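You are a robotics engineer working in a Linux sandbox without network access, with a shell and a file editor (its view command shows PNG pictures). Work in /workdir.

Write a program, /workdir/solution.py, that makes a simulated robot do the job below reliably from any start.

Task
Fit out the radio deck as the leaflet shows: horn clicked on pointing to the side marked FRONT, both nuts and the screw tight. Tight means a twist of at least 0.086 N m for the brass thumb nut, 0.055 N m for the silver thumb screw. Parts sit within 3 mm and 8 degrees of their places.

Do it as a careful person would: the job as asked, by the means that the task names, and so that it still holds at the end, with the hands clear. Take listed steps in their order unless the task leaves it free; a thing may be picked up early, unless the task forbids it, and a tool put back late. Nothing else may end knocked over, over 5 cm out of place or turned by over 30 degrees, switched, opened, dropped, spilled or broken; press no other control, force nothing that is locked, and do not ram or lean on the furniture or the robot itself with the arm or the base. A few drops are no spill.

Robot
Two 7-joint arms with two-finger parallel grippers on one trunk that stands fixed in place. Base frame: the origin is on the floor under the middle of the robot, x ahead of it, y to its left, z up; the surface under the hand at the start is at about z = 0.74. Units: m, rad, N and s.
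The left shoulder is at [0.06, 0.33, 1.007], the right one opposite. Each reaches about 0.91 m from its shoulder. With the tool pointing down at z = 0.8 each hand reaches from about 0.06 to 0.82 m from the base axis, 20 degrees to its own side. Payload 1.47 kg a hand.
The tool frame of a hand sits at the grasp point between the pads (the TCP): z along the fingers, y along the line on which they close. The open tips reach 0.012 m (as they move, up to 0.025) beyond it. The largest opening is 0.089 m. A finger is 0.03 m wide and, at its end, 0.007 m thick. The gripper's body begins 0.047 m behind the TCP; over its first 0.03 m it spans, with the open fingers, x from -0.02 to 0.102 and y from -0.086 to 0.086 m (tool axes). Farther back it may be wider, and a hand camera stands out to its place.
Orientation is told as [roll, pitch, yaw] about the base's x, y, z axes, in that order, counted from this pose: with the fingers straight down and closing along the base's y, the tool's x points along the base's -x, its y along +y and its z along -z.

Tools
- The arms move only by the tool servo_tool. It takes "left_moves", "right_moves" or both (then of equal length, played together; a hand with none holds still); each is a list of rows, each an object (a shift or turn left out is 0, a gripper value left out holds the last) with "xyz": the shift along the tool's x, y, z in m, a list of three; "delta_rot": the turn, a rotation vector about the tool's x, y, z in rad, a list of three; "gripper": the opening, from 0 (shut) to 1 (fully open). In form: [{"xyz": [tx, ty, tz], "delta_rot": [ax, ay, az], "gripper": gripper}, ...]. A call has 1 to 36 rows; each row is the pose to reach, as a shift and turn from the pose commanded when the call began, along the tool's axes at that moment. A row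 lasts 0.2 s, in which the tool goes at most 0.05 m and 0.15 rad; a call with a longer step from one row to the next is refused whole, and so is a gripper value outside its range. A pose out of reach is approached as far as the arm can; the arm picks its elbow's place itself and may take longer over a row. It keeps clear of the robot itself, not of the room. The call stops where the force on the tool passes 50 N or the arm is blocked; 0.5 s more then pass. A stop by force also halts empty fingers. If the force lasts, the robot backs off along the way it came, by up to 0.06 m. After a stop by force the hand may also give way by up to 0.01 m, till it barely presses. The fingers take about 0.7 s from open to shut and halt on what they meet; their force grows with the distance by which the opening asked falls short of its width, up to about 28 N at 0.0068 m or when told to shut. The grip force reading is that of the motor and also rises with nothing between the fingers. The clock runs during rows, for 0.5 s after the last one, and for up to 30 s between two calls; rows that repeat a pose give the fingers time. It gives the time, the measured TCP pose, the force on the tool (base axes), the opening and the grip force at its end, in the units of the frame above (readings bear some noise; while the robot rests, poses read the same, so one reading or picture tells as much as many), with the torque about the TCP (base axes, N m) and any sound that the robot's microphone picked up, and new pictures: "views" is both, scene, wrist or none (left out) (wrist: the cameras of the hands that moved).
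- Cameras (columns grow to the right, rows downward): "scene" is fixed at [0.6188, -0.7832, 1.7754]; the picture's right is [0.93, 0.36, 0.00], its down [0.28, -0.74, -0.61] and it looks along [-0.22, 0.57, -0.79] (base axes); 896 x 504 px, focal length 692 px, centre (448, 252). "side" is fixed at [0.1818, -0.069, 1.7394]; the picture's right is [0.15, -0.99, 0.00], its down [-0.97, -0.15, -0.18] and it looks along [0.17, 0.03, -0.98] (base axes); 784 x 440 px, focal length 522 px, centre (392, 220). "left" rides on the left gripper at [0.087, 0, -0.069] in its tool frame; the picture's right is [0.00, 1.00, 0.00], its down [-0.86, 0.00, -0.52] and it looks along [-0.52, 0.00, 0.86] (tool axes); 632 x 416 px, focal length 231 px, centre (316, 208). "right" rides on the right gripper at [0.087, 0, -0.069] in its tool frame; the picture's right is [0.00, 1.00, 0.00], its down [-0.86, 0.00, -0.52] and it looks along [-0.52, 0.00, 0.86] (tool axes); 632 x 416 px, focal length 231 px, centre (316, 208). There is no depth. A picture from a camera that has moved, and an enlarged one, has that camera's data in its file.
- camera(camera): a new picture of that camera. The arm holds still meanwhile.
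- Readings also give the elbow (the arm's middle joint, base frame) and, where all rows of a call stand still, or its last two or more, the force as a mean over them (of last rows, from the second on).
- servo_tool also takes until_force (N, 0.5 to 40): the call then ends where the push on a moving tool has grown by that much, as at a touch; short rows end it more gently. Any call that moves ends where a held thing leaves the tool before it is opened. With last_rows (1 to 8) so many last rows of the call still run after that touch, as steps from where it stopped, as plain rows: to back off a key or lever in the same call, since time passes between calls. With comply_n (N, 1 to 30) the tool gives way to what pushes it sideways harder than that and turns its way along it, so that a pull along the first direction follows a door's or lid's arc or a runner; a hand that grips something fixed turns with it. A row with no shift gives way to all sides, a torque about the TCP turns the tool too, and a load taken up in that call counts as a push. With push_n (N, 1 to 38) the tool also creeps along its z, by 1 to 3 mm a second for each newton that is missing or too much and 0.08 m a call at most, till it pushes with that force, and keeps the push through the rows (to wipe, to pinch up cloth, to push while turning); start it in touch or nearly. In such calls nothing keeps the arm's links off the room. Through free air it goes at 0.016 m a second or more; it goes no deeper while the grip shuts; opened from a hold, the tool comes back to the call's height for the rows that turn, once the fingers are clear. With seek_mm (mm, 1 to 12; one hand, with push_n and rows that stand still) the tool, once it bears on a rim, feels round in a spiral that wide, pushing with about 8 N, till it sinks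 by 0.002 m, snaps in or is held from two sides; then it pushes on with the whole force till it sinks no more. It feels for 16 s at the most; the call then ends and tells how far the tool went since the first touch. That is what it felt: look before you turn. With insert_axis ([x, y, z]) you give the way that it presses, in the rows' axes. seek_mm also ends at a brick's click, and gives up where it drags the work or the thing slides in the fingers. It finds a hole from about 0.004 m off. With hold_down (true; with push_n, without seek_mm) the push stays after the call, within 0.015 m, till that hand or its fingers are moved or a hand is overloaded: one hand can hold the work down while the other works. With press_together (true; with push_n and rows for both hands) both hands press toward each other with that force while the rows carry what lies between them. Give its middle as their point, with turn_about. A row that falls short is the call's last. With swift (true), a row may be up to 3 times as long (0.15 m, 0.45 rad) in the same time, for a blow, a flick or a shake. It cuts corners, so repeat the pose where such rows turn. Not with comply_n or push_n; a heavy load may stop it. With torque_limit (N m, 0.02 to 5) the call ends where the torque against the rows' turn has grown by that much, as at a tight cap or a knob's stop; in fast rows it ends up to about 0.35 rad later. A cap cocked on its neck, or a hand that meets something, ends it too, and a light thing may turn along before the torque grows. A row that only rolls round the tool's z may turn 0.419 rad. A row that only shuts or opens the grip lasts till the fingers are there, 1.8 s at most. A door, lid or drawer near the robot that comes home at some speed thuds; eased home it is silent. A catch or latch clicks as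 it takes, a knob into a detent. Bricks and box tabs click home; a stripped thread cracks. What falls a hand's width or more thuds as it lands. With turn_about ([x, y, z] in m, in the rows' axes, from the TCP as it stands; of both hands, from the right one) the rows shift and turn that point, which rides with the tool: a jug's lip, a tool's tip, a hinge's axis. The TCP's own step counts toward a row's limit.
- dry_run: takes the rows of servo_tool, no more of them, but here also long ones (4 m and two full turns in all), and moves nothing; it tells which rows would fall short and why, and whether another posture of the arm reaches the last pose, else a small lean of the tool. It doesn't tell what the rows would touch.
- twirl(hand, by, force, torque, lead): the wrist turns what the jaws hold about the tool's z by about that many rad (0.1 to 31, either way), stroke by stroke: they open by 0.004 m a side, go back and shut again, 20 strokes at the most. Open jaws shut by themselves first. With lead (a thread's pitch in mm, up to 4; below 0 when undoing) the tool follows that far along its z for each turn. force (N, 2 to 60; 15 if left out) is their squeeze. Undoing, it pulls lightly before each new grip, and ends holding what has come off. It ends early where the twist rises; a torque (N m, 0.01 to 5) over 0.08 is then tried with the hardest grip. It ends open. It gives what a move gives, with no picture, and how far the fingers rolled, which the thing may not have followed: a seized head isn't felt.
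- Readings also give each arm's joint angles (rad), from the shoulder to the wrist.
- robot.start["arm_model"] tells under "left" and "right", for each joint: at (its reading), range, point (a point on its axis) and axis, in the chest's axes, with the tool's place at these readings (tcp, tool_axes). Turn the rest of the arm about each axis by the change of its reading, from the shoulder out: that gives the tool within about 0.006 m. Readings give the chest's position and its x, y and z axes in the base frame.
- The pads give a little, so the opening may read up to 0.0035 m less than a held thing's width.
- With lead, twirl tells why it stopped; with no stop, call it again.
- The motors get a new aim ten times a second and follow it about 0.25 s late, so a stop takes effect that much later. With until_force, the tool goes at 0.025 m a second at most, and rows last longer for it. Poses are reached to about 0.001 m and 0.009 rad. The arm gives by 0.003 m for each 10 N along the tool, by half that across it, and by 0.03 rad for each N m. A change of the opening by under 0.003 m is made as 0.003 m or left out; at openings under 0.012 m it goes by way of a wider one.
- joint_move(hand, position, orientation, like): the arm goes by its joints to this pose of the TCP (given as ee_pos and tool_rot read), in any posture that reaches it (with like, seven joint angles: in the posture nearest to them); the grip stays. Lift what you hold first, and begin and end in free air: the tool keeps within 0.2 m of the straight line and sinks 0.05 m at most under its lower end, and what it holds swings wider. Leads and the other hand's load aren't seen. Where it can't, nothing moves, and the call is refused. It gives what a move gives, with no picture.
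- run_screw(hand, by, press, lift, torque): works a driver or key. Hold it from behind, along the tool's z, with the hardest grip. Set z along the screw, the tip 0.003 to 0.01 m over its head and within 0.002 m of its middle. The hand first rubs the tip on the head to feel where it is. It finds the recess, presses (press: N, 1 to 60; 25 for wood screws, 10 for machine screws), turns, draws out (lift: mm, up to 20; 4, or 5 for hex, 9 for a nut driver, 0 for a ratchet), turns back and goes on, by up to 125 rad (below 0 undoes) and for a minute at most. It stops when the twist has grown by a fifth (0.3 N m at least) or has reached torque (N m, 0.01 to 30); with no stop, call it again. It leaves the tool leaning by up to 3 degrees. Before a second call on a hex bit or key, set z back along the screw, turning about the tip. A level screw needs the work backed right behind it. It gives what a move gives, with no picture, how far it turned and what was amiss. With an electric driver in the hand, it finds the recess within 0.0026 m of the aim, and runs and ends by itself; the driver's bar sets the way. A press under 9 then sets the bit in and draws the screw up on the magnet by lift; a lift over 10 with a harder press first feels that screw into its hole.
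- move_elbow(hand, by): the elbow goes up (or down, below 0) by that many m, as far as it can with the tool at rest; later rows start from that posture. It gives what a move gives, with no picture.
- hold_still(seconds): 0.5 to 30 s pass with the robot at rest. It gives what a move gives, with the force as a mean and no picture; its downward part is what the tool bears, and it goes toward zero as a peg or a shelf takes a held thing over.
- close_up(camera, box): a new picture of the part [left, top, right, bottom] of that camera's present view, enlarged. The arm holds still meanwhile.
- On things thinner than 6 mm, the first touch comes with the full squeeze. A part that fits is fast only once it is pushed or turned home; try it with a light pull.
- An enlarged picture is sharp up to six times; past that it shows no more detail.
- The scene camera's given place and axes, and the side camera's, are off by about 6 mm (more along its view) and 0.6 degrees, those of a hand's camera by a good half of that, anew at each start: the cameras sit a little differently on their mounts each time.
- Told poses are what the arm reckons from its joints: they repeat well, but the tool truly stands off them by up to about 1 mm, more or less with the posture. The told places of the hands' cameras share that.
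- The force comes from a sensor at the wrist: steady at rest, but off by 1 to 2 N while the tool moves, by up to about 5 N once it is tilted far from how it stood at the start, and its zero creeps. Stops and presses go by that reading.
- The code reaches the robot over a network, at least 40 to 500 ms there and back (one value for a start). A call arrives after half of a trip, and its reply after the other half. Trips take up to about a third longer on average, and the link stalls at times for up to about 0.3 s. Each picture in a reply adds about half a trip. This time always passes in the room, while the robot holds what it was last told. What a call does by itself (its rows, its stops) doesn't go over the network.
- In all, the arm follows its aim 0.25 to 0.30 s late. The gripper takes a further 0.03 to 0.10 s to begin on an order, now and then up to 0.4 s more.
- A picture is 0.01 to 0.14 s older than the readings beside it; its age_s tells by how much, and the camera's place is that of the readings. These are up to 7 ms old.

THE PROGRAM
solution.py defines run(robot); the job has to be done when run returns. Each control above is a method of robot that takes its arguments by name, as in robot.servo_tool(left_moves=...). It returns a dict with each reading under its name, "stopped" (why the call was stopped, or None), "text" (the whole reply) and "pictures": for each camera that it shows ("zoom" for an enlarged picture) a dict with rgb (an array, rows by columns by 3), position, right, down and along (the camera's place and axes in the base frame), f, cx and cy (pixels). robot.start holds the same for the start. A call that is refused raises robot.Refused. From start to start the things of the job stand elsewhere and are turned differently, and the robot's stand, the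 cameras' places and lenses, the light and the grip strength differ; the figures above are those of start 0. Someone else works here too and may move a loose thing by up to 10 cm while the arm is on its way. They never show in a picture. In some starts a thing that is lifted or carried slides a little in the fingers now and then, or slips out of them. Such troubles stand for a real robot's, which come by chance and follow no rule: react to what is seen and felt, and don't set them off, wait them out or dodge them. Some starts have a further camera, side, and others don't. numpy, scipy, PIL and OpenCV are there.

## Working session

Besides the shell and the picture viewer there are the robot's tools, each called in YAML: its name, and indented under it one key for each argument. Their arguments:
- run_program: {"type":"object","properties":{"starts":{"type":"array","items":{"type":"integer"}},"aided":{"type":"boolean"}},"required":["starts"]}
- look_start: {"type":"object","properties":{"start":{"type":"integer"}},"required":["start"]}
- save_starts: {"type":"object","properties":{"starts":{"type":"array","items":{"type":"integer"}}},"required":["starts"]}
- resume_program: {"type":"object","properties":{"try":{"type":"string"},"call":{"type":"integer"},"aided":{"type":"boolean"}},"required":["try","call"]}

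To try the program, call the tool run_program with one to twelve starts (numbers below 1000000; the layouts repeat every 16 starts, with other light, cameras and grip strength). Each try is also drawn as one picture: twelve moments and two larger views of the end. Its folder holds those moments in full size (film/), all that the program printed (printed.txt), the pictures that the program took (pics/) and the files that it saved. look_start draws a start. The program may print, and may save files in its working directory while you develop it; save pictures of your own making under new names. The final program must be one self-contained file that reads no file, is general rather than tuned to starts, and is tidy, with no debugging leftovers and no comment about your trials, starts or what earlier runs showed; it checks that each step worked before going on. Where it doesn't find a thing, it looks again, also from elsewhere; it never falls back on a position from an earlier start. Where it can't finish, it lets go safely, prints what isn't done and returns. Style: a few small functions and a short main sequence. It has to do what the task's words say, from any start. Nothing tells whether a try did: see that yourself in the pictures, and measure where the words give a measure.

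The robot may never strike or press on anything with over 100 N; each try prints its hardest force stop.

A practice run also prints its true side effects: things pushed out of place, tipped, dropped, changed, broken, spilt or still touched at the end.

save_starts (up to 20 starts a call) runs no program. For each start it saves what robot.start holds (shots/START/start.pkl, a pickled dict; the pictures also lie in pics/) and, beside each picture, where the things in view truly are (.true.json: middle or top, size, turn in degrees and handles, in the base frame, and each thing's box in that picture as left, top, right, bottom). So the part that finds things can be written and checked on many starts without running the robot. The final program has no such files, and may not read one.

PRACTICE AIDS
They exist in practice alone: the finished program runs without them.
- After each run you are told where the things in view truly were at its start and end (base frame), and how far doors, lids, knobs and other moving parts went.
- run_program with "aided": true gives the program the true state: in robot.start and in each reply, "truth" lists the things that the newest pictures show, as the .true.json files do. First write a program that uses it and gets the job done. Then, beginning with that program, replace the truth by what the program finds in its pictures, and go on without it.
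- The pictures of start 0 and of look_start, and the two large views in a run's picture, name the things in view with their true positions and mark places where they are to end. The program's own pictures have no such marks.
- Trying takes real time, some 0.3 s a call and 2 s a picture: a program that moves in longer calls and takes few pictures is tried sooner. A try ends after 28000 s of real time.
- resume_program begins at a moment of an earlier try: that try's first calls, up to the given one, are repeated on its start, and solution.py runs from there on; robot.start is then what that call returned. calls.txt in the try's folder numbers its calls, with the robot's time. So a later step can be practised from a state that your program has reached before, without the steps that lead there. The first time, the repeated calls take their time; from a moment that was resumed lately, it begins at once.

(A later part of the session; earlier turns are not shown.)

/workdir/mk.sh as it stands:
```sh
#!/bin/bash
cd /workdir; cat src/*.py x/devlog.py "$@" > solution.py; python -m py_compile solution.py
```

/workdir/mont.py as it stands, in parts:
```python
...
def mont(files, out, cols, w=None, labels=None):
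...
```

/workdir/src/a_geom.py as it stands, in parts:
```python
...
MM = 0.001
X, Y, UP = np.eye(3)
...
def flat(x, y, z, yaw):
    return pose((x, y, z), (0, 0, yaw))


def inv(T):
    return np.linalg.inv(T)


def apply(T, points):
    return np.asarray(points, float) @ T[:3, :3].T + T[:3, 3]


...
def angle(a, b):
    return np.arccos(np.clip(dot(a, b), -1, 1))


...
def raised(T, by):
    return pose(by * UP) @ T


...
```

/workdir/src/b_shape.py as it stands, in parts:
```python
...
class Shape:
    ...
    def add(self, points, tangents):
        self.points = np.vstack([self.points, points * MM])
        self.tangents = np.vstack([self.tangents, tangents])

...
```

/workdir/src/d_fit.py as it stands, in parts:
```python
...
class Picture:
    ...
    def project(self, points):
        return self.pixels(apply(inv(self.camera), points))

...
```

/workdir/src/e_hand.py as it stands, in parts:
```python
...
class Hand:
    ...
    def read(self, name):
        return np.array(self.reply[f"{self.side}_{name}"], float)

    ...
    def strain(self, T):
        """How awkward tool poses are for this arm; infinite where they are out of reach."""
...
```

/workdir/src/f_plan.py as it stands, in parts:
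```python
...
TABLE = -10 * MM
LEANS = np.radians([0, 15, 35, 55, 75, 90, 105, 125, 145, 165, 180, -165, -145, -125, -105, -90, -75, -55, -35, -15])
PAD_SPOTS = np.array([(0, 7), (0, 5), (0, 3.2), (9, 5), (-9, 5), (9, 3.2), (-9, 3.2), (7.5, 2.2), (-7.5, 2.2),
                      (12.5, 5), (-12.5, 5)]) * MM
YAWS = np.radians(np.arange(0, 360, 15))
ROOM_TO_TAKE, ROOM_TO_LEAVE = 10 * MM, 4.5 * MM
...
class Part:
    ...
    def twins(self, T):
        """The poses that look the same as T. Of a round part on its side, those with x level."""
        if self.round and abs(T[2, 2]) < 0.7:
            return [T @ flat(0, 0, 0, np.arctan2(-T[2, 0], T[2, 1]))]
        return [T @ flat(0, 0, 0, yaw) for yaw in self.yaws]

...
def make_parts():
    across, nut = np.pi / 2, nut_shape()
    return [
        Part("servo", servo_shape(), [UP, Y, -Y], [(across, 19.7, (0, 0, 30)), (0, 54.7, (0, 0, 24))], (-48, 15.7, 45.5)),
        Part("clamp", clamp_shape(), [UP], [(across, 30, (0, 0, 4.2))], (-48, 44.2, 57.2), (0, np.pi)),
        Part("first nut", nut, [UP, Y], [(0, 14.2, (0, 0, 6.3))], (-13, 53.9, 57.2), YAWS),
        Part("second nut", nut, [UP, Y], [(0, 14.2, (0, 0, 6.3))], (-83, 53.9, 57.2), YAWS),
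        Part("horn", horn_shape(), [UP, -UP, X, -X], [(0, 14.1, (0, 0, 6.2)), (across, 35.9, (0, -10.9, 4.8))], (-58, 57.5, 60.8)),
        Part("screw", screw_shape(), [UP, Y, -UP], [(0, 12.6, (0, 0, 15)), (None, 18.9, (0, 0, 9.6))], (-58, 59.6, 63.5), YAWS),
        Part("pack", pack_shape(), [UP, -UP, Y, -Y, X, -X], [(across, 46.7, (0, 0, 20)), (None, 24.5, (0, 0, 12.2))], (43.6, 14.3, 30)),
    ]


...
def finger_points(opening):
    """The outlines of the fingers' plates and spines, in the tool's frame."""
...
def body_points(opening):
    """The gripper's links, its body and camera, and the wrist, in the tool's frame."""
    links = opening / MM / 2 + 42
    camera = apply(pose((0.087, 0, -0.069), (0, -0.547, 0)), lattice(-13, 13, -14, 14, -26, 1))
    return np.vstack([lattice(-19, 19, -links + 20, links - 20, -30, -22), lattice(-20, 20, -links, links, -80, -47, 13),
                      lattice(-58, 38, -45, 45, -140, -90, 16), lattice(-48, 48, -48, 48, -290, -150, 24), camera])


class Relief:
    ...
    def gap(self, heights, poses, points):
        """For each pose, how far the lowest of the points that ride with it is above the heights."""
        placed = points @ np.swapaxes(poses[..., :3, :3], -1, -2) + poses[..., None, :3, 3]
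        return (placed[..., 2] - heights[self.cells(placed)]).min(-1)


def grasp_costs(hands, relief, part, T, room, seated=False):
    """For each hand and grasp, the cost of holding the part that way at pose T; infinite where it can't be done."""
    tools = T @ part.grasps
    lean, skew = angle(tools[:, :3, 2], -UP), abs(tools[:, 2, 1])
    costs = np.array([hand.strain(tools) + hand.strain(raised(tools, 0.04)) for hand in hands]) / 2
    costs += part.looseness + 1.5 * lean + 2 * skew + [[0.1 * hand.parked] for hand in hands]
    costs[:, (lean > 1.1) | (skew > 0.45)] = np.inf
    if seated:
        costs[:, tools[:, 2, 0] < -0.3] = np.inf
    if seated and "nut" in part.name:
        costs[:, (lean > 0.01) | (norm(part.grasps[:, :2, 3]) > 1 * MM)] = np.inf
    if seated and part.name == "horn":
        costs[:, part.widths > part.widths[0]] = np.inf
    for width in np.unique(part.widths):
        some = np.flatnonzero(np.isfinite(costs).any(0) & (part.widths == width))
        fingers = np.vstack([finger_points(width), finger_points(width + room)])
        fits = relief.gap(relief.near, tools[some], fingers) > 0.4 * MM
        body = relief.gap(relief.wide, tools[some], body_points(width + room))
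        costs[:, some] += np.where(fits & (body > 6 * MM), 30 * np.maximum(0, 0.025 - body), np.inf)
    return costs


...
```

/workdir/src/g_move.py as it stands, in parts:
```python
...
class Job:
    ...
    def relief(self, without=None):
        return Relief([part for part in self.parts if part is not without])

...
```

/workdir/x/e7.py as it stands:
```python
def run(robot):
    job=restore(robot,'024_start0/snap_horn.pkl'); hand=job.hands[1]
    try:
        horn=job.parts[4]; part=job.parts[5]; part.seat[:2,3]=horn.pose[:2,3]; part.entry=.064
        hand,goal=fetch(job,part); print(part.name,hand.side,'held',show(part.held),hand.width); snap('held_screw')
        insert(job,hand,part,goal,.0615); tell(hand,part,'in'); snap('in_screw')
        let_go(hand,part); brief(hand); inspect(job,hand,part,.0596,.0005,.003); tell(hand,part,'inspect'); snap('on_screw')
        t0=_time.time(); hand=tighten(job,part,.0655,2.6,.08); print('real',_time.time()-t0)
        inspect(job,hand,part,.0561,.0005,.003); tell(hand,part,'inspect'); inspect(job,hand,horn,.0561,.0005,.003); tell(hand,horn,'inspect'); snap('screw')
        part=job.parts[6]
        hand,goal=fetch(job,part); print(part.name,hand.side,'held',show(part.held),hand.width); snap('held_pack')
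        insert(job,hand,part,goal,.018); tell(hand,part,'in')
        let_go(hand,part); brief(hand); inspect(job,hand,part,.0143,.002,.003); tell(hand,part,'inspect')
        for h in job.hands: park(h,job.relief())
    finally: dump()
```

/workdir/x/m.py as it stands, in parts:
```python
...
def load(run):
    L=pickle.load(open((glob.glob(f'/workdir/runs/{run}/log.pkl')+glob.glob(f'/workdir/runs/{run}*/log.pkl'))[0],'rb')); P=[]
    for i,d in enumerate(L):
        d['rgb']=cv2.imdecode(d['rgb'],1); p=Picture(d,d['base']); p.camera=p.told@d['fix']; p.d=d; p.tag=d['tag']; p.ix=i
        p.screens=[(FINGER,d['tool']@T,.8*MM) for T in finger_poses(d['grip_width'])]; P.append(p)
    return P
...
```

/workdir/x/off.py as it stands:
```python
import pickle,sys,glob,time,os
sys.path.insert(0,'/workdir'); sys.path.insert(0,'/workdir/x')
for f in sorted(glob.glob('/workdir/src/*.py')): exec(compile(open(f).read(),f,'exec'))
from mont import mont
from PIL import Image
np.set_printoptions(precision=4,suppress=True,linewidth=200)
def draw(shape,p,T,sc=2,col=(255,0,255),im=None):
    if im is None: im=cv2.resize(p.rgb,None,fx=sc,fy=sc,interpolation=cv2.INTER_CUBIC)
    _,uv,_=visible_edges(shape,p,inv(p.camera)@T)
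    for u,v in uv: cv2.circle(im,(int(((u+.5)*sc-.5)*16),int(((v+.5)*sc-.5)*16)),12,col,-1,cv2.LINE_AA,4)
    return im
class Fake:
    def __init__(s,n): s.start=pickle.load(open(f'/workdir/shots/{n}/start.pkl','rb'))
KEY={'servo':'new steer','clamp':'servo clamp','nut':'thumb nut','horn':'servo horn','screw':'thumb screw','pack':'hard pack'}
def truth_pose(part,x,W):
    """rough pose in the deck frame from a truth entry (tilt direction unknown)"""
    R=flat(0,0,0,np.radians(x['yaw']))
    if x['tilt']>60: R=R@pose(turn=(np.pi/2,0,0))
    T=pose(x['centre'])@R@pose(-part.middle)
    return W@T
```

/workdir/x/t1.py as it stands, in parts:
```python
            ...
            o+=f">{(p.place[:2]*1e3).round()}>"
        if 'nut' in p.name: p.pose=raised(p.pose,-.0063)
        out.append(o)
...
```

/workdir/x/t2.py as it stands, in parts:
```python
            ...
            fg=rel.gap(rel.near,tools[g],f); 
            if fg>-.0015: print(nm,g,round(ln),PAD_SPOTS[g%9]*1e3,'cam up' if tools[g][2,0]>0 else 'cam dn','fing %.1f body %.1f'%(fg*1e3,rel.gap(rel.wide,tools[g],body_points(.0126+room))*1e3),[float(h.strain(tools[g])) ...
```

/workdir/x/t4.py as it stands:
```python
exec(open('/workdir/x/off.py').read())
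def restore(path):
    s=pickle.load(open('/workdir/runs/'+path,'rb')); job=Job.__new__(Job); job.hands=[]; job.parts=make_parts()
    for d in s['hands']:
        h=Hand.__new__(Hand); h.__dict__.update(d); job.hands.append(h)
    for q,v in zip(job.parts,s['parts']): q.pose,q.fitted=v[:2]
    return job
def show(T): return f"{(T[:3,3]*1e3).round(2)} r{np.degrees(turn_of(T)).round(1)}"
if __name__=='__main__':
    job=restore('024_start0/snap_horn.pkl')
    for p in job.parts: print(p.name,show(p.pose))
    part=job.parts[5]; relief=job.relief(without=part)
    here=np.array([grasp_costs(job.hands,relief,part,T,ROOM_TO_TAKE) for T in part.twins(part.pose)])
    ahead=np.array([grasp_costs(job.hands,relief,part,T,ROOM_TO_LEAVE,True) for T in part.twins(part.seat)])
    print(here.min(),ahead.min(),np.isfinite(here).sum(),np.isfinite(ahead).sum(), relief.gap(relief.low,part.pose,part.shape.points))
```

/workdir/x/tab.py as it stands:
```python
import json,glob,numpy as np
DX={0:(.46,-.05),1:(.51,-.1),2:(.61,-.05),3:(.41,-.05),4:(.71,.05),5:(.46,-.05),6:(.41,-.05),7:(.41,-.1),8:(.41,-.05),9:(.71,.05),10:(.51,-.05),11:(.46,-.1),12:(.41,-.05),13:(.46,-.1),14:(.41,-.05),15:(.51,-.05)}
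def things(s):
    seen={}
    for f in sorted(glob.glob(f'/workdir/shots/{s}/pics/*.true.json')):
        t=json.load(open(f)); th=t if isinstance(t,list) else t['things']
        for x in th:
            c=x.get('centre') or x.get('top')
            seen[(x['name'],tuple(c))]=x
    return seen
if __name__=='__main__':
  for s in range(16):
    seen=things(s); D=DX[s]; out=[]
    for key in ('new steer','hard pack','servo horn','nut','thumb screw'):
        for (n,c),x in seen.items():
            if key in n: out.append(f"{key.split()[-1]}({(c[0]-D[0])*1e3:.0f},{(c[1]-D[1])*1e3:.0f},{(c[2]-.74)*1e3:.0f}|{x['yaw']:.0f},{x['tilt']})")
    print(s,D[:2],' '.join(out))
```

```bash
cd /workdir; cat >> x/t4.py <<'EOF'
    def desc(g):
        n=len(PAD_SPOTS); return f"pinch{g//(2*len(LEANS)*n)} flip{g//(len(LEANS)*n)%2} lean{np.degrees(LEANS[g//n%len(LEANS)]):.0f} spot{PAD_SPOTS[g%n]*1e3}"
    for h in range(2):
        for g in np.flatnonzero(np.isfinite(here[0,h])):
            T=part.twins(part.pose)[0]@part.grasps[g]
            print(h,desc(g),'%.2f'%here[0,h,g],'%.2f'%ahead[:,h,g].min(),'lean %.0f camz %.2f'%(np.degrees(angle(T[:3,2],-UP)),T[2,0]), 'seat camz %.2f'%(part.seat@part.grasps[g])[2,0])
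EOF
python x/t4.py | tail -67; python x/t1.py | cut -c1-250
```

```text
1.0835744925038102 0.2559342834506724 66 3140 0.0
0 pinch0 flip0 lean-90 spot[0. 5.] 1.25 inf lean 0 camz -0.00 seat camz -1.00
0 pinch0 flip0 lean-90 spot[0.  3.2] 1.36 inf lean 0 camz -0.00 seat camz -1.00
0 pinch0 flip0 lean-90 spot[-9.  5.] 1.59 inf lean 0 camz -0.00 seat camz -1.00
0 pinch0 flip0 lean-90 spot[-9.   3.2] 1.70 inf lean 0 camz -0.00 seat camz -1.00
0 pinch0 flip0 lean-90 spot[7.5 2.2] 1.74 inf lean 0 camz -0.00 seat camz -1.00
0 pinch0 flip0 lean-90 spot[-7.5  2.2] 1.70 inf lean 0 camz -0.00 seat camz -1.00
0 pinch0 flip0 lean-90 spot[-12.5   5. ] 1.72 inf lean 0 camz -0.00 seat camz -1.00
0 pinch0 flip0 lean-75 spot[9. 5.] 2.30 inf lean 15 camz 0.26 seat camz -0.97
0 pinch0 flip0 lean-75 spot[9.  3.2] 2.40 inf lean 15 camz 0.26 seat camz -0.97
0 pinch0 flip0 lean-75 spot[7.5 2.2] 2.40 inf lean 15 camz 0.26 seat camz -0.97
0 pinch0 flip0 lean-75 spot[12.5  5. ] 2.43 inf lean 15 camz 0.26 seat camz -0.97
0 pinch0 flip1 lean-75 spot[-9.  5.] 3.15 inf lean 15 camz -0.26 seat camz 0.97
0 pinch0 flip1 lean-75 spot[-9.   3.2] 3.26 inf lean 15 camz -0.26 seat camz 0.97
0 pinch0 flip1 lean-75 spot[-7.5  2.2] 3.25 inf lean 15 camz -0.26 seat camz 0.97
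0 pinch0 flip1 lean-75 spot[-12.5   5. ] 3.29 inf lean 15 camz -0.26 seat camz 0.97
0 pinch1 flip0 lean180 spot[0. 5.] 1.29 inf lean 0 camz -0.00 seat camz 0.00
0 pinch1 flip0 lean180 spot[0.  3.2] 1.39 inf lean 0 camz -0.00 seat camz 0.00
0 pinch1 flip0 lean180 spot[-9.  5.] 1.63 inf lean 0 camz -0.00 seat camz 0.00
0 pinch1 flip0 lean180 spot[-9.   3.2] 1.73 inf lean 0 camz -0.00 seat camz 0.00
0 pinch1 flip0 lean180 spot[-7.5  2.2] 1.74 inf lean 0 camz -0.00 seat camz 0.00
0 pinch1 flip0 lean180 spot[-12.5   5. ] 1.76 inf lean 0 camz -0.00 seat camz 0.00
0 pinch1 flip0 lean-165 spot[9. 5.] 1.90 inf lean 15 camz 0.26 seat camz -0.00
0 pinch1 flip0 lean-165 spot[9.  3.2] 2.01 inf lean 15 camz 0.26 seat camz -0.00
0 pinch1 flip0 lean-165 spot[7.5 2.2] 2.01 inf lean 15 camz 0.26 seat camz -0.00
0 pinch1 flip0 lean-165 spot[12.5  5. ] 2.05 inf lean 15 camz 0.26 seat camz -0.00
0 pinch1 flip0 lean-145 spot[9.  3.2] 2.35 inf lean 35 camz 0.57 seat camz -0.00
0 pinch1 flip0 lean-145 spot[7.5 2.2] 2.34 inf lean 35 camz 0.57 seat camz -0.00
0 pinch1 flip0 lean-145 spot[12.5  5. ] 2.39 inf lean 35 camz 0.57 seat camz -0.00
0 pinch1 flip1 lean180 spot[0. 5.] 1.30 inf lean 0 camz 0.00 seat camz 0.00
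0 pinch1 flip1 lean180 spot[0.  3.2] 1.41 inf lean 0 camz 0.00 seat camz 0.00
0 pinch1 flip1 lean180 spot[9. 5.] 1.64 inf lean 0 camz 0.00 seat camz 0.00
0 pinch1 flip1 lean180 spot[9.  3.2] 1.75 inf lean 0 camz 0.00 seat camz 0.00
0 pinch1 flip1 lean180 spot[7.5 2.2] 1.75 inf lean 0 camz 0.00 seat camz 0.00
0 pinch1 flip1 lean180 spot[12.5  5. ] 1.77 inf lean 0 camz 0.00 seat camz 0.00
0 pinch1 flip1 lean-165 spot[-9.  5.] 1.90 inf lean 15 camz -0.26 seat camz 0.00
0 pinch1 flip1 lean-165 spot[-9.   3.2] 2.01 inf lean 15 camz -0.26 seat camz 0.00
0 pinch1 flip1 lean-165 spot[-7.5  2.2] 2.01 inf lean 15 camz -0.26 seat camz 0.00
0 pinch1 flip1 lean-165 spot[-12.5   5. ] 2.05 inf lean 15 camz -0.26 seat camz 0.00
1 pinch0 flip0 lean-125 spot[-9.   3.2] 1.76 inf lean 35 camz -0.57 seat camz -0.82
1 pinch0 flip0 lean-125 spot[-7.5  2.2] 1.76 inf lean 35 camz -0.57 seat camz -0.82
1 pinch0 flip0 lean-125 spot[-12.5   5. ] 1.77 inf lean 35 camz -0.57 seat camz -0.82
1 pinch0 flip0 lean-105 spot[-9.  5.] 1.15 inf lean 15 camz -0.26 seat camz -0.97
1 pinch0 flip0 lean-105 spot[-9.   3.2] 1.25 inf lean 15 camz -0.26 seat camz -0.97
1 pinch0 flip0 lean-105 spot[-7.5  2.2] 1.25 inf lean 15 camz -0.26 seat camz -0.97
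1 pinch0 flip0 lean-105 spot[-12.5   5. ] 1.29 inf lean 15 camz -0.26 seat camz -0.97
1 pinch0 flip0 lean-55 spot[9.  3.2] 2.33 inf lean 35 camz 0.57 seat camz -0.82
1 pinch0 flip0 lean-55 spot[7.5 2.2] 2.33 inf lean 35 camz 0.57 seat camz -0.82
1 pinch0 flip0 lean-55 spot[12.5  5. ] 2.37 inf lean 35 camz 0.57 seat camz -0.82
1 pinch0 flip1 lean-125 spot[9.  3.2] 2.56 inf lean 35 camz 0.57 seat camz 0.82
1 pinch0 flip1 lean-125 spot[7.5 2.2] 2.56 inf lean 35 camz 0.57 seat camz 0.82
1 pinch0 flip1 lean-125 spot[12.5  5. ] 2.59 inf lean 35 camz 0.57 seat camz 0.82
1 pinch0 flip1 lean-105 spot[9. 5.] 1.56 inf lean 15 camz 0.26 seat camz 0.97
1 pinch0 flip1 lean-105 spot[9.  3.2] 1.66 inf lean 15 camz 0.26 seat camz 0.97
1 pinch0 flip1 lean-105 spot[7.5 2.2] 1.66 inf lean 15 camz 0.26 seat camz 0.97
1 pinch0 flip1 lean-105 spot[12.5  5. ] 1.69 inf lean 15 camz 0.26 seat camz 0.97
1 pinch0 flip1 lean-55 spot[-9.   3.2] 2.15 inf lean 35 camz -0.57 seat camz 0.82
1 pinch0 flip1 lean-55 spot[-7.5  2.2] 2.15 inf lean 35 camz -0.57 seat camz 0.82
1 pinch0 flip1 lean-55 spot[-12.5   5. ] 2.19 inf lean 35 camz -0.57 seat camz 0.82
1 pinch1 flip0 lean-165 spot[9. 5.] 2.02 inf lean 15 camz 0.26 seat camz -0.00
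1 pinch1 flip0 lean-165 spot[9.  3.2] 2.12 inf lean 15 camz 0.26 seat camz -0.00
1 pinch1 flip0 lean-165 spot[7.5 2.2] 2.12 inf lean 15 camz 0.26 seat camz -0.00
1 pinch1 flip0 lean-165 spot[12.5  5. ] 2.15 inf lean 15 camz 0.26 seat camz -0.00
1 pinch1 flip1 lean-165 spot[-9.  5.] 1.08 inf lean 15 camz -0.26 seat camz 0.00
1 pinch1 flip1 lean-165 spot[-9.   3.2] 1.19 inf lean 15 camz -0.26 seat camz 0.00
1 pinch1 flip1 lean-165 spot[-7.5  2.2] 1.18 inf lean 15 camz -0.26 seat camz 0.00
1 pinch1 flip1 lean-165 spot[-12.5   5. ] 1.22 inf lean 15 camz -0.26 seat camz 0.00
0 servo:r0/0(0,7) clamp:l0/0(0,7) first:r0/0(0,5) secon:r0/0(0,5) horn:l0/0(0,3) screw:l0/0(0,5)>[-141.   -5.]>l35/55(-8,2)u pack:r0/0(0,5) 5.8s
1 servo:r0/0(0,7) clamp:l0/0(0,7) first:r0/0(0,5) secon:r0/0(0,5) horn:l0/0(0,3) screw:r0/0(0,7) pack:r0/0(0,5) 3.9s
2 servo:l15/15(0,7)d clamp:l0/0(0,7) first:l0/0(0,5) secon:l0/0(0,5) horn:l0/0(0,3) screw:r0/0(0,5)>[-141.   -5.]>l35/55(-8,2)u pack:r0/0(0,5) 5.5s
3 servo:r0/0(0,7) clamp:l0/0(0,7) first:r0/0(0,5) secon:r0/0(0,5) horn:l0/0(0,3) screw:l0/0(-9,5)>[-141.   -5.]>l35/55(-8,2)u pack:l0/0(0,5) 5.7s
4 servo:r15/15(-9,5)u>[-126.  -70.]>l0/0(0,7) clamp:l0/0(0,7) first:l0/0(0,5) secon:l0/0(0,5) horn:l15/15(9,3)u>[-219.  -21.]>l0/0(0,3) screw:r0/0(0,5)>[  0. -75.]>l35/55(-8,2)u pack:r15/15(-12,5)d 9.6s
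5 servo:l0/0(0,7) clamp:l0/0(0,7) first:r0/0(0,5) secon:r0/0(0,5) horn:l0/0(0,3) screw:l0/0(0,7) pack:r15/15(-8,2)d 3.8s
6 servo:r0/0(0,7) clamp:l0/0(0,7) first:r0/0(0,5) secon:r0/0(0,5) horn:r0/0(0,3) screw:r15/15(-8,2)d>[141.   0.]>l35/55(-8,2)u pack:l0/0(0,5) 6.3s
7 servo:l0/0(0,7) clamp:r0/0(0,7) first:r0/0(0,5) secon:r0/0(0,5) horn:r0/0(0,3) screw:l0/0(0,5)>[-141.   -5.]>l35/55(-8,2)u pack:r15/15(-8,2)d 6.0s
8 servo:r0/0(0,7) clamp:l0/0(0,7) first:r0/0(0,5) secon:r0/0(0,5) horn:l0/0(0,3) screw:l35/55(-8,2)u pack:l0/0(0,5) 3.8s
9 servo:l0/0(0,7) clamp:l0/0(0,7) first:l0/0(0,5) secon:l0/0(0,5) horn:l15/15(9,3)u>[-219.  -21.]>l0/0(0,3) screw:l15/15(0,5)u pack:r15/15(8,2)u 6.9s
10 servo:r0/0(0,7) clamp:l0/0(0,7) first:l0/0(0,5) secon:l0/0(0,5) horn:l0/0(0,3) screw:r0/0(-9,5)>[-141.   -5.]>l35/55(-8,2)u pack:r0/0(0,5) 5.6s
11 servo:r0/0(0,7) clamp:l0/0(0,7) first:r0/0(0,5) secon:r0/0(0,5) horn:r0/0(0,3) screw:r15/15(-12,5)d>[-141.   -5.]>l35/55(-8,2)u pack:r0/0(0,5) 5.6s
12 servo:l0/0(0,7) clamp:l0/0(0,7) first:r0/0(0,5) secon:r0/0(0,5) horn:l0/0(0,3) screw:l0/0(0,5)>[-141.   -5.]>l35/55(-8,2)u pack:r15/15(-8,2)d 5.8s
13 servo:r0/0(0,7) clamp:l0/0(0,7) first:r0/0(0,5) secon:r0/0(0,5) horn:r0/0(0,3) screw:l0/0(0,5)>[-141.   -5.]>l35/55(-8,2)u pack:r0/0(0,5) 6.1s
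14 servo:r0/0(0,7) clamp:l0/0(0,7) first:r0/0(0,5) secon:r0/0(0,5) horn:l0/0(0,3) screw:l0/0(9,5)>[-141.   -5.]>l35/55(-8,2)u pack:l0/0(0,5) 5.8s
15 servo:l0/0(0,7) clamp:l0/0(0,7) first:l0/0(0,3) secon:l0/0(0,5) horn:r15/15(-8,2)u screw:r0/0(0,5)>[-141.   -5.]>l35/55(-8,2)u pack:r0/0(0,5) 5.9s
```

```bash
cd /workdir; cat > x/t5.py <<'EOF'
exec(open('/workdir/x/t4.py').read().split("if __name__")[0])
job=restore('024_start0/snap_horn.pkl'); part=job.parts[5]; relief=job.relief(without=part)
n=len(PAD_SPOTS); li=list(np.degrees(LEANS).round()).index(-55)
for sp in (6,8,10):
  g=(len(LEANS)+li)*n+sp; print(PAD_SPOTS[sp])
  for yaw in YAWS[::1]:
    T=part.seat@flat(0,0,0,yaw)@part.grasps[g]; w=part.widths[g]
    fingers=np.vstack([finger_points(w),finger_points(w+ROOM_TO_LEAVE)])
    if sp==8: print('%4.0f'%np.degrees(yaw),T[:3,2].round(2),[float(h.strain(T).round(2)) for h in job.hands],'fing %.1f body %.1f'%(relief.gap(relief.near,T,fingers)*1e3,relief.gap(relief.wide,T,body_points(w+ROOM_TO_LEAVE))*1e3))
EOF
python x/t5.py
```

```text
[-0.009   0.0032]
[-0.0075  0.0022]
   0 [ 0.   -0.82 -0.57] [inf, inf] fing -0.5 body -34.0
  15 [ 0.21 -0.79 -0.57] [0.93, inf] fing 0.5 body -36.9
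  30 [ 0.41 -0.71 -0.57] [0.71, inf] fing -2.5 body -12.3
  45 [ 0.58 -0.58 -0.57] [0.61, inf] fing -2.5 body 39.9
  60 [ 0.71 -0.41 -0.57] [0.54, inf] fing -2.0 body 41.6
  75 [ 0.79 -0.21 -0.57] [0.53, inf] fing -0.2 body 38.9
  90 [ 0.82  0.   -0.57] [0.58, 2.33] fing -0.4 body 38.9
 105 [ 0.79  0.21 -0.57] [0.93, 1.39] fing -7.0 body 38.9
 120 [ 0.71  0.41 -0.57] [1.58, 1.21] fing -8.3 body 41.4
 135 [ 0.58  0.58 -0.57] [inf, 1.03] fing -8.3 body 41.4
 150 [ 0.41  0.71 -0.57] [inf, 0.86] fing -8.3 body 39.3
 165 [ 0.21  0.79 -0.57] [1.44, 0.74] fing -8.3 body 39.3
 180 [-0.    0.82 -0.57] [0.82, 0.81] fing -5.2 body 39.3
 195 [-0.21  0.79 -0.57] [0.72, 1.4] fing -8.3 body 39.3
 210 [-0.41  0.71 -0.57] [0.84, inf] fing -8.3 body 39.3
 225 [-0.58  0.58 -0.57] [1.01, inf] fing -8.3 body 26.3
 240 [-0.71  0.41 -0.57] [1.19, 1.62] fing -8.3 body 20.1
 255 [-0.79  0.21 -0.57] [1.36, 0.96] fing -7.0 body 20.0
 270 [-0.82  0.   -0.57] [1.91, 0.57] fing -0.5 body 20.0
 285 [-0.79 -0.21 -0.57] [inf, 0.51] fing -4.0 body 20.0
 300 [-0.71 -0.41 -0.57] [inf, 0.52] fing -4.2 body 20.0
 315 [-0.58 -0.58 -0.57] [inf, 0.58] fing -4.0 body 26.3
 330 [-0.41 -0.71 -0.57] [inf, 0.68] fing -1.3 body -12.3
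 345 [-0.21 -0.79 -0.57] [inf, 1.09] fing 1.2 body -36.9
[-0.0125  0.005 ]
```

```bash
cd /workdir; python - <<'EOF'
p='src/f_plan.py'; s=open(p).read()
s=s.replace("LEANS = np.radians([0, 15, 35, 55, 75, 90, 105, 125, 145, 165, 180, -165, -145, -125, -105, -90, -75, -55, -35, -15])",
"LEANS = np.radians(np.add.outer([0, 90, 180, -90], [0, 15, 35, 45, 55, 75]).ravel())")
s=s.replace("""PAD_SPOTS = np.array([(0, 7), (0, 5), (0, 3.2), (9, 5), (-9, 5), (9, 3.2), (-9, 3.2), (7.5, 2.2), (-7.5, 2.2),
                      (12.5, 5), (-12.5, 5)]) * MM""","""PAD_SPOTS = np.array([(0, 7), (0, 5), (0, 3.2), (9, 5), (-9, 5), (9, 3.2), (-9, 3.2), (11, 3.8), (-11, 3.8),
                      (12.5, 5), (-12.5, 5)]) * MM""")
s=s.replace("(-58, 59.6, 63.5)","(-58, 61, 64.2)")
s=s.replace("""        fits = relief.gap(relief.near, tools[some], fingers) > 0.4 * MM
        body = relief.gap(relief.wide, tools[some], body_points(width + room))
        costs[:, some] += np.where(fits & (body > 6 * MM), 30 * np.maximum(0, 0.025 - body), np.inf)
""","""        tips = relief.gap(relief.near, tools[some], fingers)
        body = relief.gap(relief.wide, tools[some], body_points(width + room))
        tight = 200 * np.maximum(0, 1.3 * MM - tips) + 30 * np.maximum(0, 0.025 - body)
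        costs[:, some] += np.where((tips > 0.4 * MM) & (body > 6 * MM), tight, np.inf)
""")
open(p,'w').write(s)
p='x/t1.py'; s=open(p).read()
s=s.replace("if 'nut' in p.name: p.pose=raised(p.pose,-.0063)","if 'nut' in p.name: p.pose=raised(p.pose,-.0047)\n        if 'horn' in p.name: p.pose=raised(p.pose,-.0012)")
open(p,'w').write(s)
EOF
python x/t1.py | cut -c1-250
```

```text
0 servo:r0/0(0,7) clamp:l0/0(0,7) first:r0/0(0,5) secon:r0/0(0,5) horn:l0/0(0,3) screw:l0/0(0,5)>[ -0. -75.]>r45/45(-11,4)u pack:r0/0(0,5) 6.9s
1 servo:r0/0(0,7) clamp:l0/0(0,7) first:r0/0(0,5) secon:r0/0(0,5) horn:l0/0(0,3) screw:r0/0(0,7) pack:r0/0(0,5) 4.3s
2 servo:l15/15(0,7)d clamp:l0/0(0,7) first:l0/0(0,5) secon:l0/0(0,5) horn:l0/0(0,3) screw:r0/0(0,5)>[141.   0.]>l45/45(-9,3)u pack:r0/0(0,5) 6.1s
3 servo:r0/0(0,7) clamp:l0/0(0,7) first:r0/0(0,5) secon:r0/0(0,5) horn:l0/0(0,3) screw:l0/0(-9,5)>[ -0. -75.]>r45/45(-11,4)u pack:l0/0(0,5) 6.5s
4 servo:r15/15(-9,5)u>[-126.  -70.]>l0/0(0,7) clamp:l0/0(0,7) first:l0/0(0,5) secon:l0/0(0,5) horn:l15/15(9,3)u>[-219.  -21.]>l0/0(0,3) screw:r0/0(0,5)>[  0. -75.]>l45/45(-9,3)u pack:r15/15(-9,3)d 11.1s
5 servo:l0/0(0,7) clamp:l0/0(0,7) first:r0/0(0,5) secon:r0/0(0,5) horn:l0/0(0,3) screw:r0/0(0,5) pack:r15/15(-9,3)d 4.4s
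6 servo:r0/0(0,7) clamp:l0/0(0,7) first:r0/0(0,5) secon:r0/0(0,5) horn:r0/0(0,3) screw:r15/15(-9,3)d>[ -0. -75.]>r45/45(-11,4)u pack:l0/0(0,5) 6.1s
7 servo:l0/0(0,7) clamp:r0/0(0,7) first:r0/0(0,5) secon:r0/0(0,5) horn:r0/0(0,3) screw:l0/0(0,5)>[ -0. -75.]>r45/45(-11,4)u pack:r15/15(-9,3)d 6.4s
8 servo:r0/0(0,7) clamp:l0/0(0,7) first:r0/0(0,5) secon:r0/0(0,5) horn:l0/0(0,3) screw:l45/45(-9,3)u pack:l0/0(0,5) 3.7s
9 servo:l0/0(0,7) clamp:l0/0(0,7) first:l0/0(0,5) secon:l0/0(0,5) horn:l15/15(9,3)u>[-219.  -21.]>l0/0(0,3) screw:l15/15(0,5)u pack:r15/15(9,3)u 6.9s
10 servo:r0/0(0,7) clamp:l0/0(0,7) first:l0/0(0,5) secon:l0/0(0,5) horn:l0/0(0,3) screw:r0/0(9,5)>[ -0. -75.]>r45/45(-11,4)u pack:r0/0(0,5) 6.2s
11 servo:r0/0(0,7) clamp:l0/0(0,7) first:r0/0(0,5) secon:r0/0(0,5) horn:r0/0(0,3) screw:r45/45(-11,4)u pack:r0/0(0,5) 3.6s
12 servo:l0/0(0,7) clamp:l0/0(0,7) first:r0/0(0,5) secon:r0/0(0,5) horn:l0/0(0,3) screw:l0/0(0,5)>[  0. -75.]>r45/45(-11,4)u pack:r15/15(-9,3)d 6.1s
13 servo:r0/0(0,7) clamp:l0/0(0,7) first:r0/0(0,5) secon:r0/0(0,5) horn:r0/0(0,3) screw:l0/0(0,5)>[ -0. -75.]>r45/45(-11,4)u pack:r0/0(0,5) 6.5s
14 servo:r0/0(0,7) clamp:l0/0(0,7) first:r0/0(0,5) secon:r0/0(0,5) horn:l0/0(0,3) screw:l0/0(9,5)>[-141.   -5.]>r45/45(-11,4)u pack:l0/0(0,5) 6.5s
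15 servo:l0/0(0,7) clamp:l0/0(0,7) first:l0/0(0,3) secon:l0/0(0,5) horn:l0/0(0,3)>[-148.  -11.]>l0/0(0,3) screw:l0/0(0,5)>[ -0. -75.]>r45/45(-11,4)u pack:r0/0(0,5) 10.5s
```

```bash
cd /workdir; sed -i 's/; part.entry=.064//; s/insert(job,hand,part,goal,.0615)/insert(job,hand,part,goal,.0625)/' x/e7.py; ./mk.sh x/e7.py
```

```text
(no output)
```

resume_program:
  try: "024_start0"
  call: 404
  aided: true

```text
start 0: the program crashed; ended at 829 s after 50 calls; force stops 0; side effects: none; picture: runs/026_start0/film.png
truly, at the start (base frame, m): new steering servo middle [0.325, -0.147, 0.766], turned -177.0 degrees; blue servo clamp middle [0.505, 0.166, 0.76], turned -90.0 degrees; yellow hard pack middle [0.55, -0.174, 0.762], turned 82.0 degrees; brass thumb nut middle [0.415, 0.22, 0.754], turned -90.0 degrees; brass thumb nut middle [0.414, 0.149, 0.754], turned 91.0 degrees; red servo horn middle [0.511, 0.085, 0.754], turned -90.0 degrees; silver thumb screw middle [0.398, -0.248, 0.756], turned 48.0 degrees; radio deck middle [0.46, -0.05, 0.778], turned -90.0 degrees; green parts board middle [0.46, -0.05, 0.749], turned -90.0 degrees; yellow tool chest middle [0.455, 0.365, 0.764], turned -90.0 degrees; radio deck leaflet middle [0.697, -0.101, 0.873], turned -90.0 degrees; beige tent roll middle [0.362, 0.37, 0.761], turned -90.0 degrees; white cool box lid middle [0.535, 0.38, 0.757], turned -90.0 degrees; red fire extinguisher middle [0.46, 0.435, 0.774], turned -90.0 degrees; green jerry can middle [0.375, 0.448, 0.774], turned -90.0 degrees
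truly, at the end (base frame, m): new steering servo middle [0.459, -0.001, 0.788], turned -90.0 degrees; blue servo clamp middle [0.46, -0.001, 0.797], turned -90.0 degrees; yellow hard pack middle [0.551, -0.174, 0.762], turned 82.0 degrees; brass thumb nut middle [0.46, -0.036, 0.804], turned -108.0 degrees; brass thumb nut middle [0.459, 0.034, 0.804], turned 92.0 degrees; red servo horn middle [0.448, 0.009, 0.81], turned -90.0 degrees; silver thumb screw middle [0.308, 0.138, 0.746], turned -141.0 degrees; radio deck middle [0.46, -0.049, 0.778], turned -89.0 degrees; green parts board middle [0.461, -0.05, 0.749], turned -90.0 degrees; radio deck leaflet middle [0.697, -0.101, 0.873], turned -90.0 degrees; red jerry can middle [0.375, 0.5, 0.774], turned -90.0 degrees; green jerry can middle [0.375, 0.448, 0.774], turned -90.0 degrees; white gas bottle middle [0.46, 0.498, 0.772], turned -90.0 degrees; red fire extinguisher middle [0.46, 0.435, 0.774], turned -90.0 degrees; beige tent roll middle [0.362, 0.37, 0.761], turned -90.0 degrees; yellow tool chest middle [0.455, 0.365, 0.764], turned -90.0 degrees
    until_force [414] t 783.5 tool [191.6 -71.1  28.3] F [-0.2  0.6  0.5] T [ 0.06  0.02 -0.03] w 0.022 
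screw right held [ 0.41 -0.04 31.67] r[-102.   102.   -40.4] 0.0125
SNAP held_screw call 417
    until_force [437] t 804.7 part [-57.6   0.3  60.6] F [0.5 0.1 0.1] T [ 0.    0.08 -0.04] w 0.0125 stopped in row 3 (right hand): touch
in [438] screw est [-57.79  -0.07  60.18] r[ -0.5  -0.  -75. ] | true-est [0.3 1.6 4. ] yaw 26 tilt 3
SNAP in_screw call 438
 [440] t 807.7 tool [-20.4  10.2 103.9] F [ 0.3  0.1 -0.4] T [ 0.    0.08 -0.06] w 0.0173 
inspect [442] screw est [-57.24   0.37  55.18] r[ -0.2   0.2 -75. ] | true-est [-131.7 -149.4  -68.7] yaw -52 tilt 90
SNAP on_screw call 442
    until_force [448] t 818.9 tool [-58.   -0.3  89.4] F [0.1 0.3 0. ] T [-0.05  0.04 -0.04] w 0.0173 
real 19.551018714904785
Traceback (most recent call last):
  File "solution.py", line 1383, in run
    inspect(job,hand,part,.0561,.0005,.003); tell(hand,part,'inspect'); inspect(job,hand,horn,.0561,.0005,.003); tell(hand,horn,'inspect'); snap('screw')
    ~~~~~~~^^^^^^^^^^^^^^^^^^^^^^^^^^^^^^^^
  File "solution.py", line 1263, in inspect
    raise Trouble("it is not seen in its seat")
<run_path>.Trouble: it is not seen in its seat
```

```bash
cd /workdir; python x/m.py 026 list; python x/m.py 026 0,1,2,3,4,10,11,12,13,14,15,16 3 640
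```

```text
0:recognise 1:recognise 2:see_held 3:see_held 4:see_deck 5:see_held 6:see_deck 7:see_held 8:see_deck 9:see_held 10:see_deck 11:see_held 12:see_deck 13:see_held 14:see_deck 15:inspect 16:see_deck 17:see_deck 18:inspect
```

View /workdir/v/a.png

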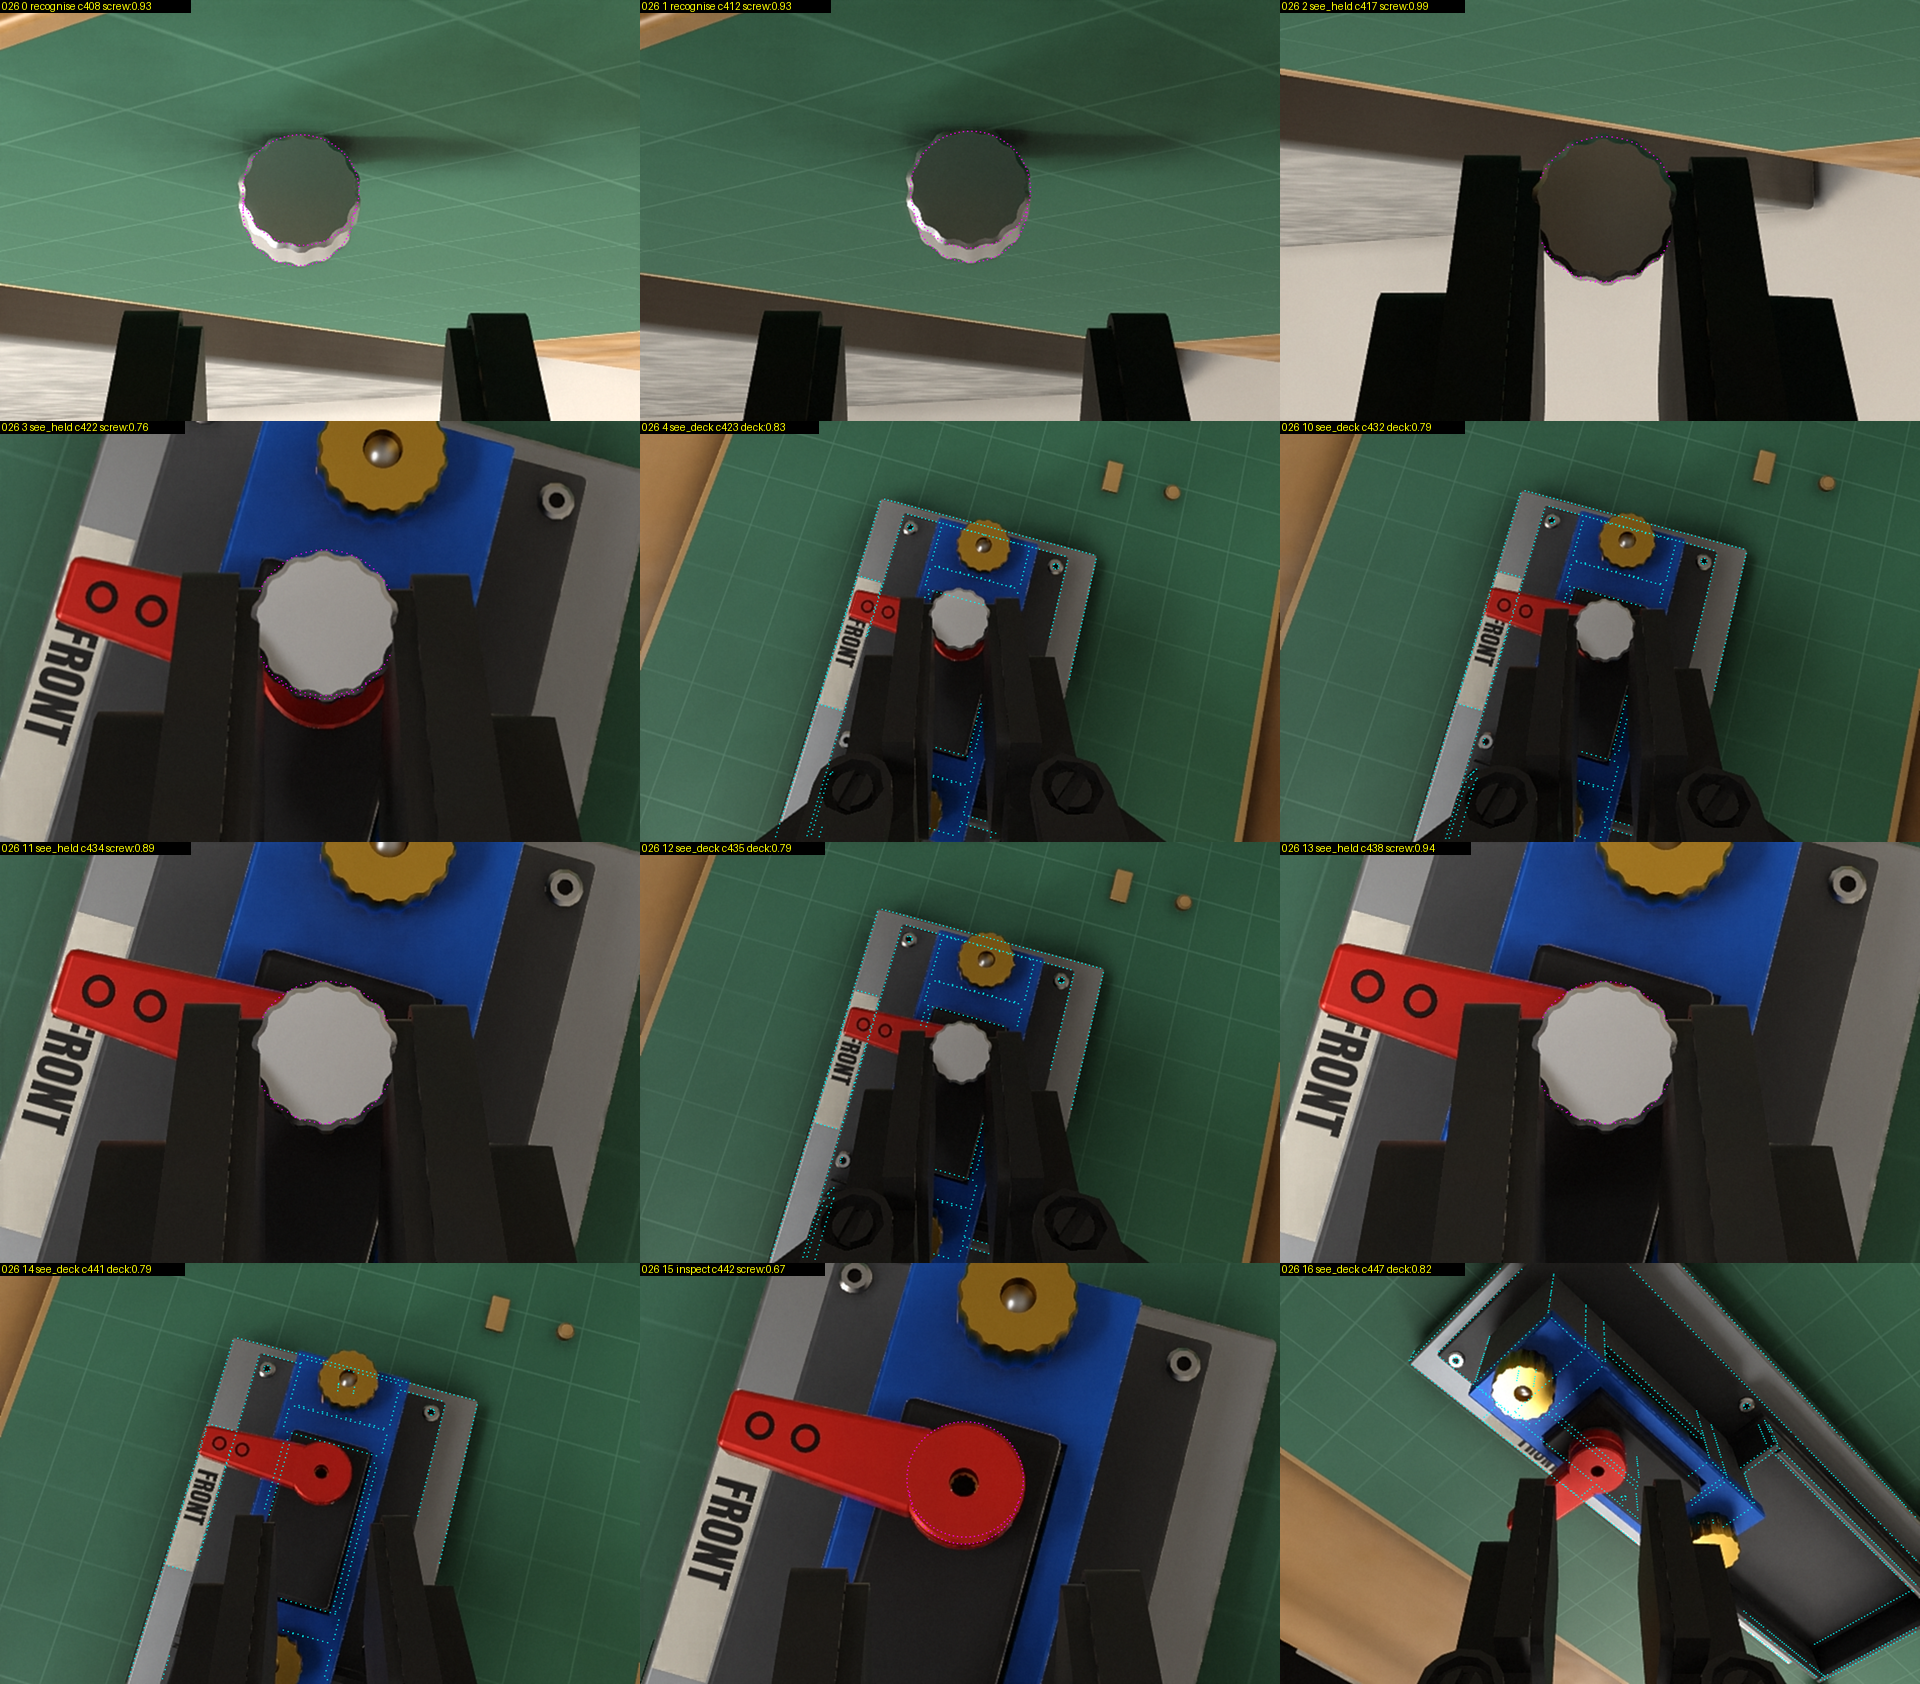

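```bash
cd /workdir; cat > x/t5.py <<'EOF'
exec(open('/workdir/x/m.py').read().split("if __name__")[0])
P=load('026'); part=make_parts()[5]
def show(T): return f"{(T[:3,3]*1e3).round(2)} z{T[:3,2].round(3)}"
for p in P[:14]:
    if p.tag=='see_deck': continue
    th=p.d['truth']; th=th if isinstance(th,list) else th['things']
    x=[t for t in th if 'thumb screw' in t['name']][0]
    f=[f for f in p.d['fits'] if f[0]=='screw']; T=p.camera@max(f,key=lambda f:f[2])[1]
    c=apply(p.d['base'],x['centre'])
    print(p.ix,p.tag,'true',(c*1e3).round(1),'tilt',x['tilt'],'yaw',x['yaw'],'| est mid',(apply(T,part.middle)*1e3).round(1),'axis',T[:3,2].round(3),'| tool z',p.d['tool'][:3,2].round(3),'in tool: true',(apply(inv(p.d['tool']),c)*1e3).round(1),'est',(apply(inv(p.d['tool'])@T,part.middle)*1e3).round(1),(inv(p.d['tool'])@T)[:3,2].round(3))
EOF
python x/t5.py
```

```text
0 recognise true [197.8 -62.6   6. ] tilt 90 yaw 48.0 | est mid [203.8 -58.2   5.6] axis [-0.697 -0.712 -0.09 ] | tool z [ 0.471  0.526 -0.708] in tool: true [ 9.  -1.3 50.6] est [ 4.1 -2.8 56. ] [ 0.768  0.038 -0.639]
1 recognise true [197.8 -62.6   6. ] tilt 90 yaw 48.0 | est mid [200.3 -61.9   6.2] axis [-0.688 -0.726  0.   ] | tool z [ 0.497  0.505 -0.706] in tool: true [10.7  1.9 48.6] est [ 9.   0.6 50. ] [ 0.705 -0.013 -0.709]
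2 see_held true [197.8 -62.5  31. ] tilt 90 yaw 48.0 | est mid [200.1 -62.   31.2] axis [-0.692 -0.722  0.026] | tool z [ 0.491  0.514 -0.703] in tool: true [ 8.6  1.3 23.4] est [ 7.  -0.  24.6] [ 0.684  0.    -0.73 ]
3 see_held true [-60.7  -0.5  83.9] tilt 2 yaw -63.0 | est mid [-59.9  -1.3  81.7] axis [-0.01  -0.004  1.   ] | tool z [-0.666 -0.178 -0.724] in tool: true [ 8.9  0.9 23.9] est [ 6.9 -0.1 25. ] [ 0.697  0.    -0.717]
5 see_held true [-58.7   0.8  84.1] tilt 1 yaw -63.0 | est mid [-58.3  -0.3  82.1] axis [0.039 0.009 0.999] | tool z [-0.672 -0.179 -0.718] in tool: true [ 8.5  1.  24.2] est [ 7.1 -0.1 25.6] [ 0.667 -0.001 -0.745]
7 see_held true [-58.4   1.8  77. ] tilt 3 yaw -63.0 | est mid [-58.4   0.5  74.5] axis [0.004 0.006 1.   ] | tool z [-0.64  -0.176 -0.748] in tool: true [ 8.2  1.2 23.8] est [ 6.8 -0.1 25.9] [ 0.66  -0.001 -0.751]
9 see_held true [-58.4   1.8  76.9] tilt 3 yaw -63.0 | est mid [-58.4   0.5  74.1] axis [0.002 0.005 1.   ] | tool z [-0.641 -0.176 -0.747] in tool: true [ 8.2  1.2 23.9] est [ 6.6 -0.1 26.2] [ 0.662 -0.001 -0.749]
11 see_held true [-57.5   0.8  76.9] tilt 4 yaw -63.0 | est mid [-57.9  -0.4  73.6] axis [-0.002 -0.005  1.   ] | tool z [-0.637 -0.169 -0.753] in tool: true [ 8.   1.  23.6] est [ 6.4 -0.1 26.5] [ 0.661 -0.001 -0.751]
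13 see_held true [-57.4   1.6  73.8] tilt 3 yaw -63.0 | est mid [-57.7  -0.   69.8] axis [0.004 0.006 1.   ] | tool z [-0.641 -0.176 -0.747] in tool: true [ 8.3  1.3 23.2] est [ 6.2 -0.1 26.7] [ 0.66  -0.001 -0.751]
```

```bash
cd /workdir; cat > x/t5.py <<'EOF'
exec(open('/workdir/x/m.py').read().split("if __name__")[0])
ims=[]
for run,ix in (('026',0),('026',2),('026',11)):
    p=load(run)[ix]; f=[f for f in p.d['fits'] if f[0]=='screw']; T=p.camera@max(f,key=lambda f:f[2])[1]
    u,v=p.project(apply(T,(0,0,.015))).astype(int); ims.append(Image.fromarray(cv2.resize(p.rgb[v-100:v+100,u-100:u+100],None,fx=3,fy=3,interpolation=cv2.INTER_CUBIC)))
for run in ('003','004','005','008_start1','008_start7'):
    try: P=load(run)
    except Exception as e: print(run,e); continue
    print(run,[(p.ix,p.tag) for p in P if any(f[0]=='screw' for f in p.d['fits'])])
mont(ims,'/workdir/v/a.png',3,600)
EOF
python x/t5.py; ls v | head -80
```

```text
003 OpenCV(4.12.0) /io/opencv/modules/imgcodecs/src/loadsave.cpp:1268: error: (-215:Assertion failed) buf.checkVector(1, CV_8U) > 0 in function 'imdecode_'

004 OpenCV(4.12.0) /io/opencv/modules/imgcodecs/src/loadsave.cpp:1268: error: (-215:Assertion failed) buf.checkVector(1, CV_8U) > 0 in function 'imdecode_'

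005 OpenCV(4.12.0) /io/opencv/modules/imgcodecs/src/loadsave.cpp:1268: error: (-215:Assertion failed) buf.checkVector(1, CV_8U) > 0 in function 'imdecode_'

008_start1 []
008_start7 []
a.png
b.png
c.png
```

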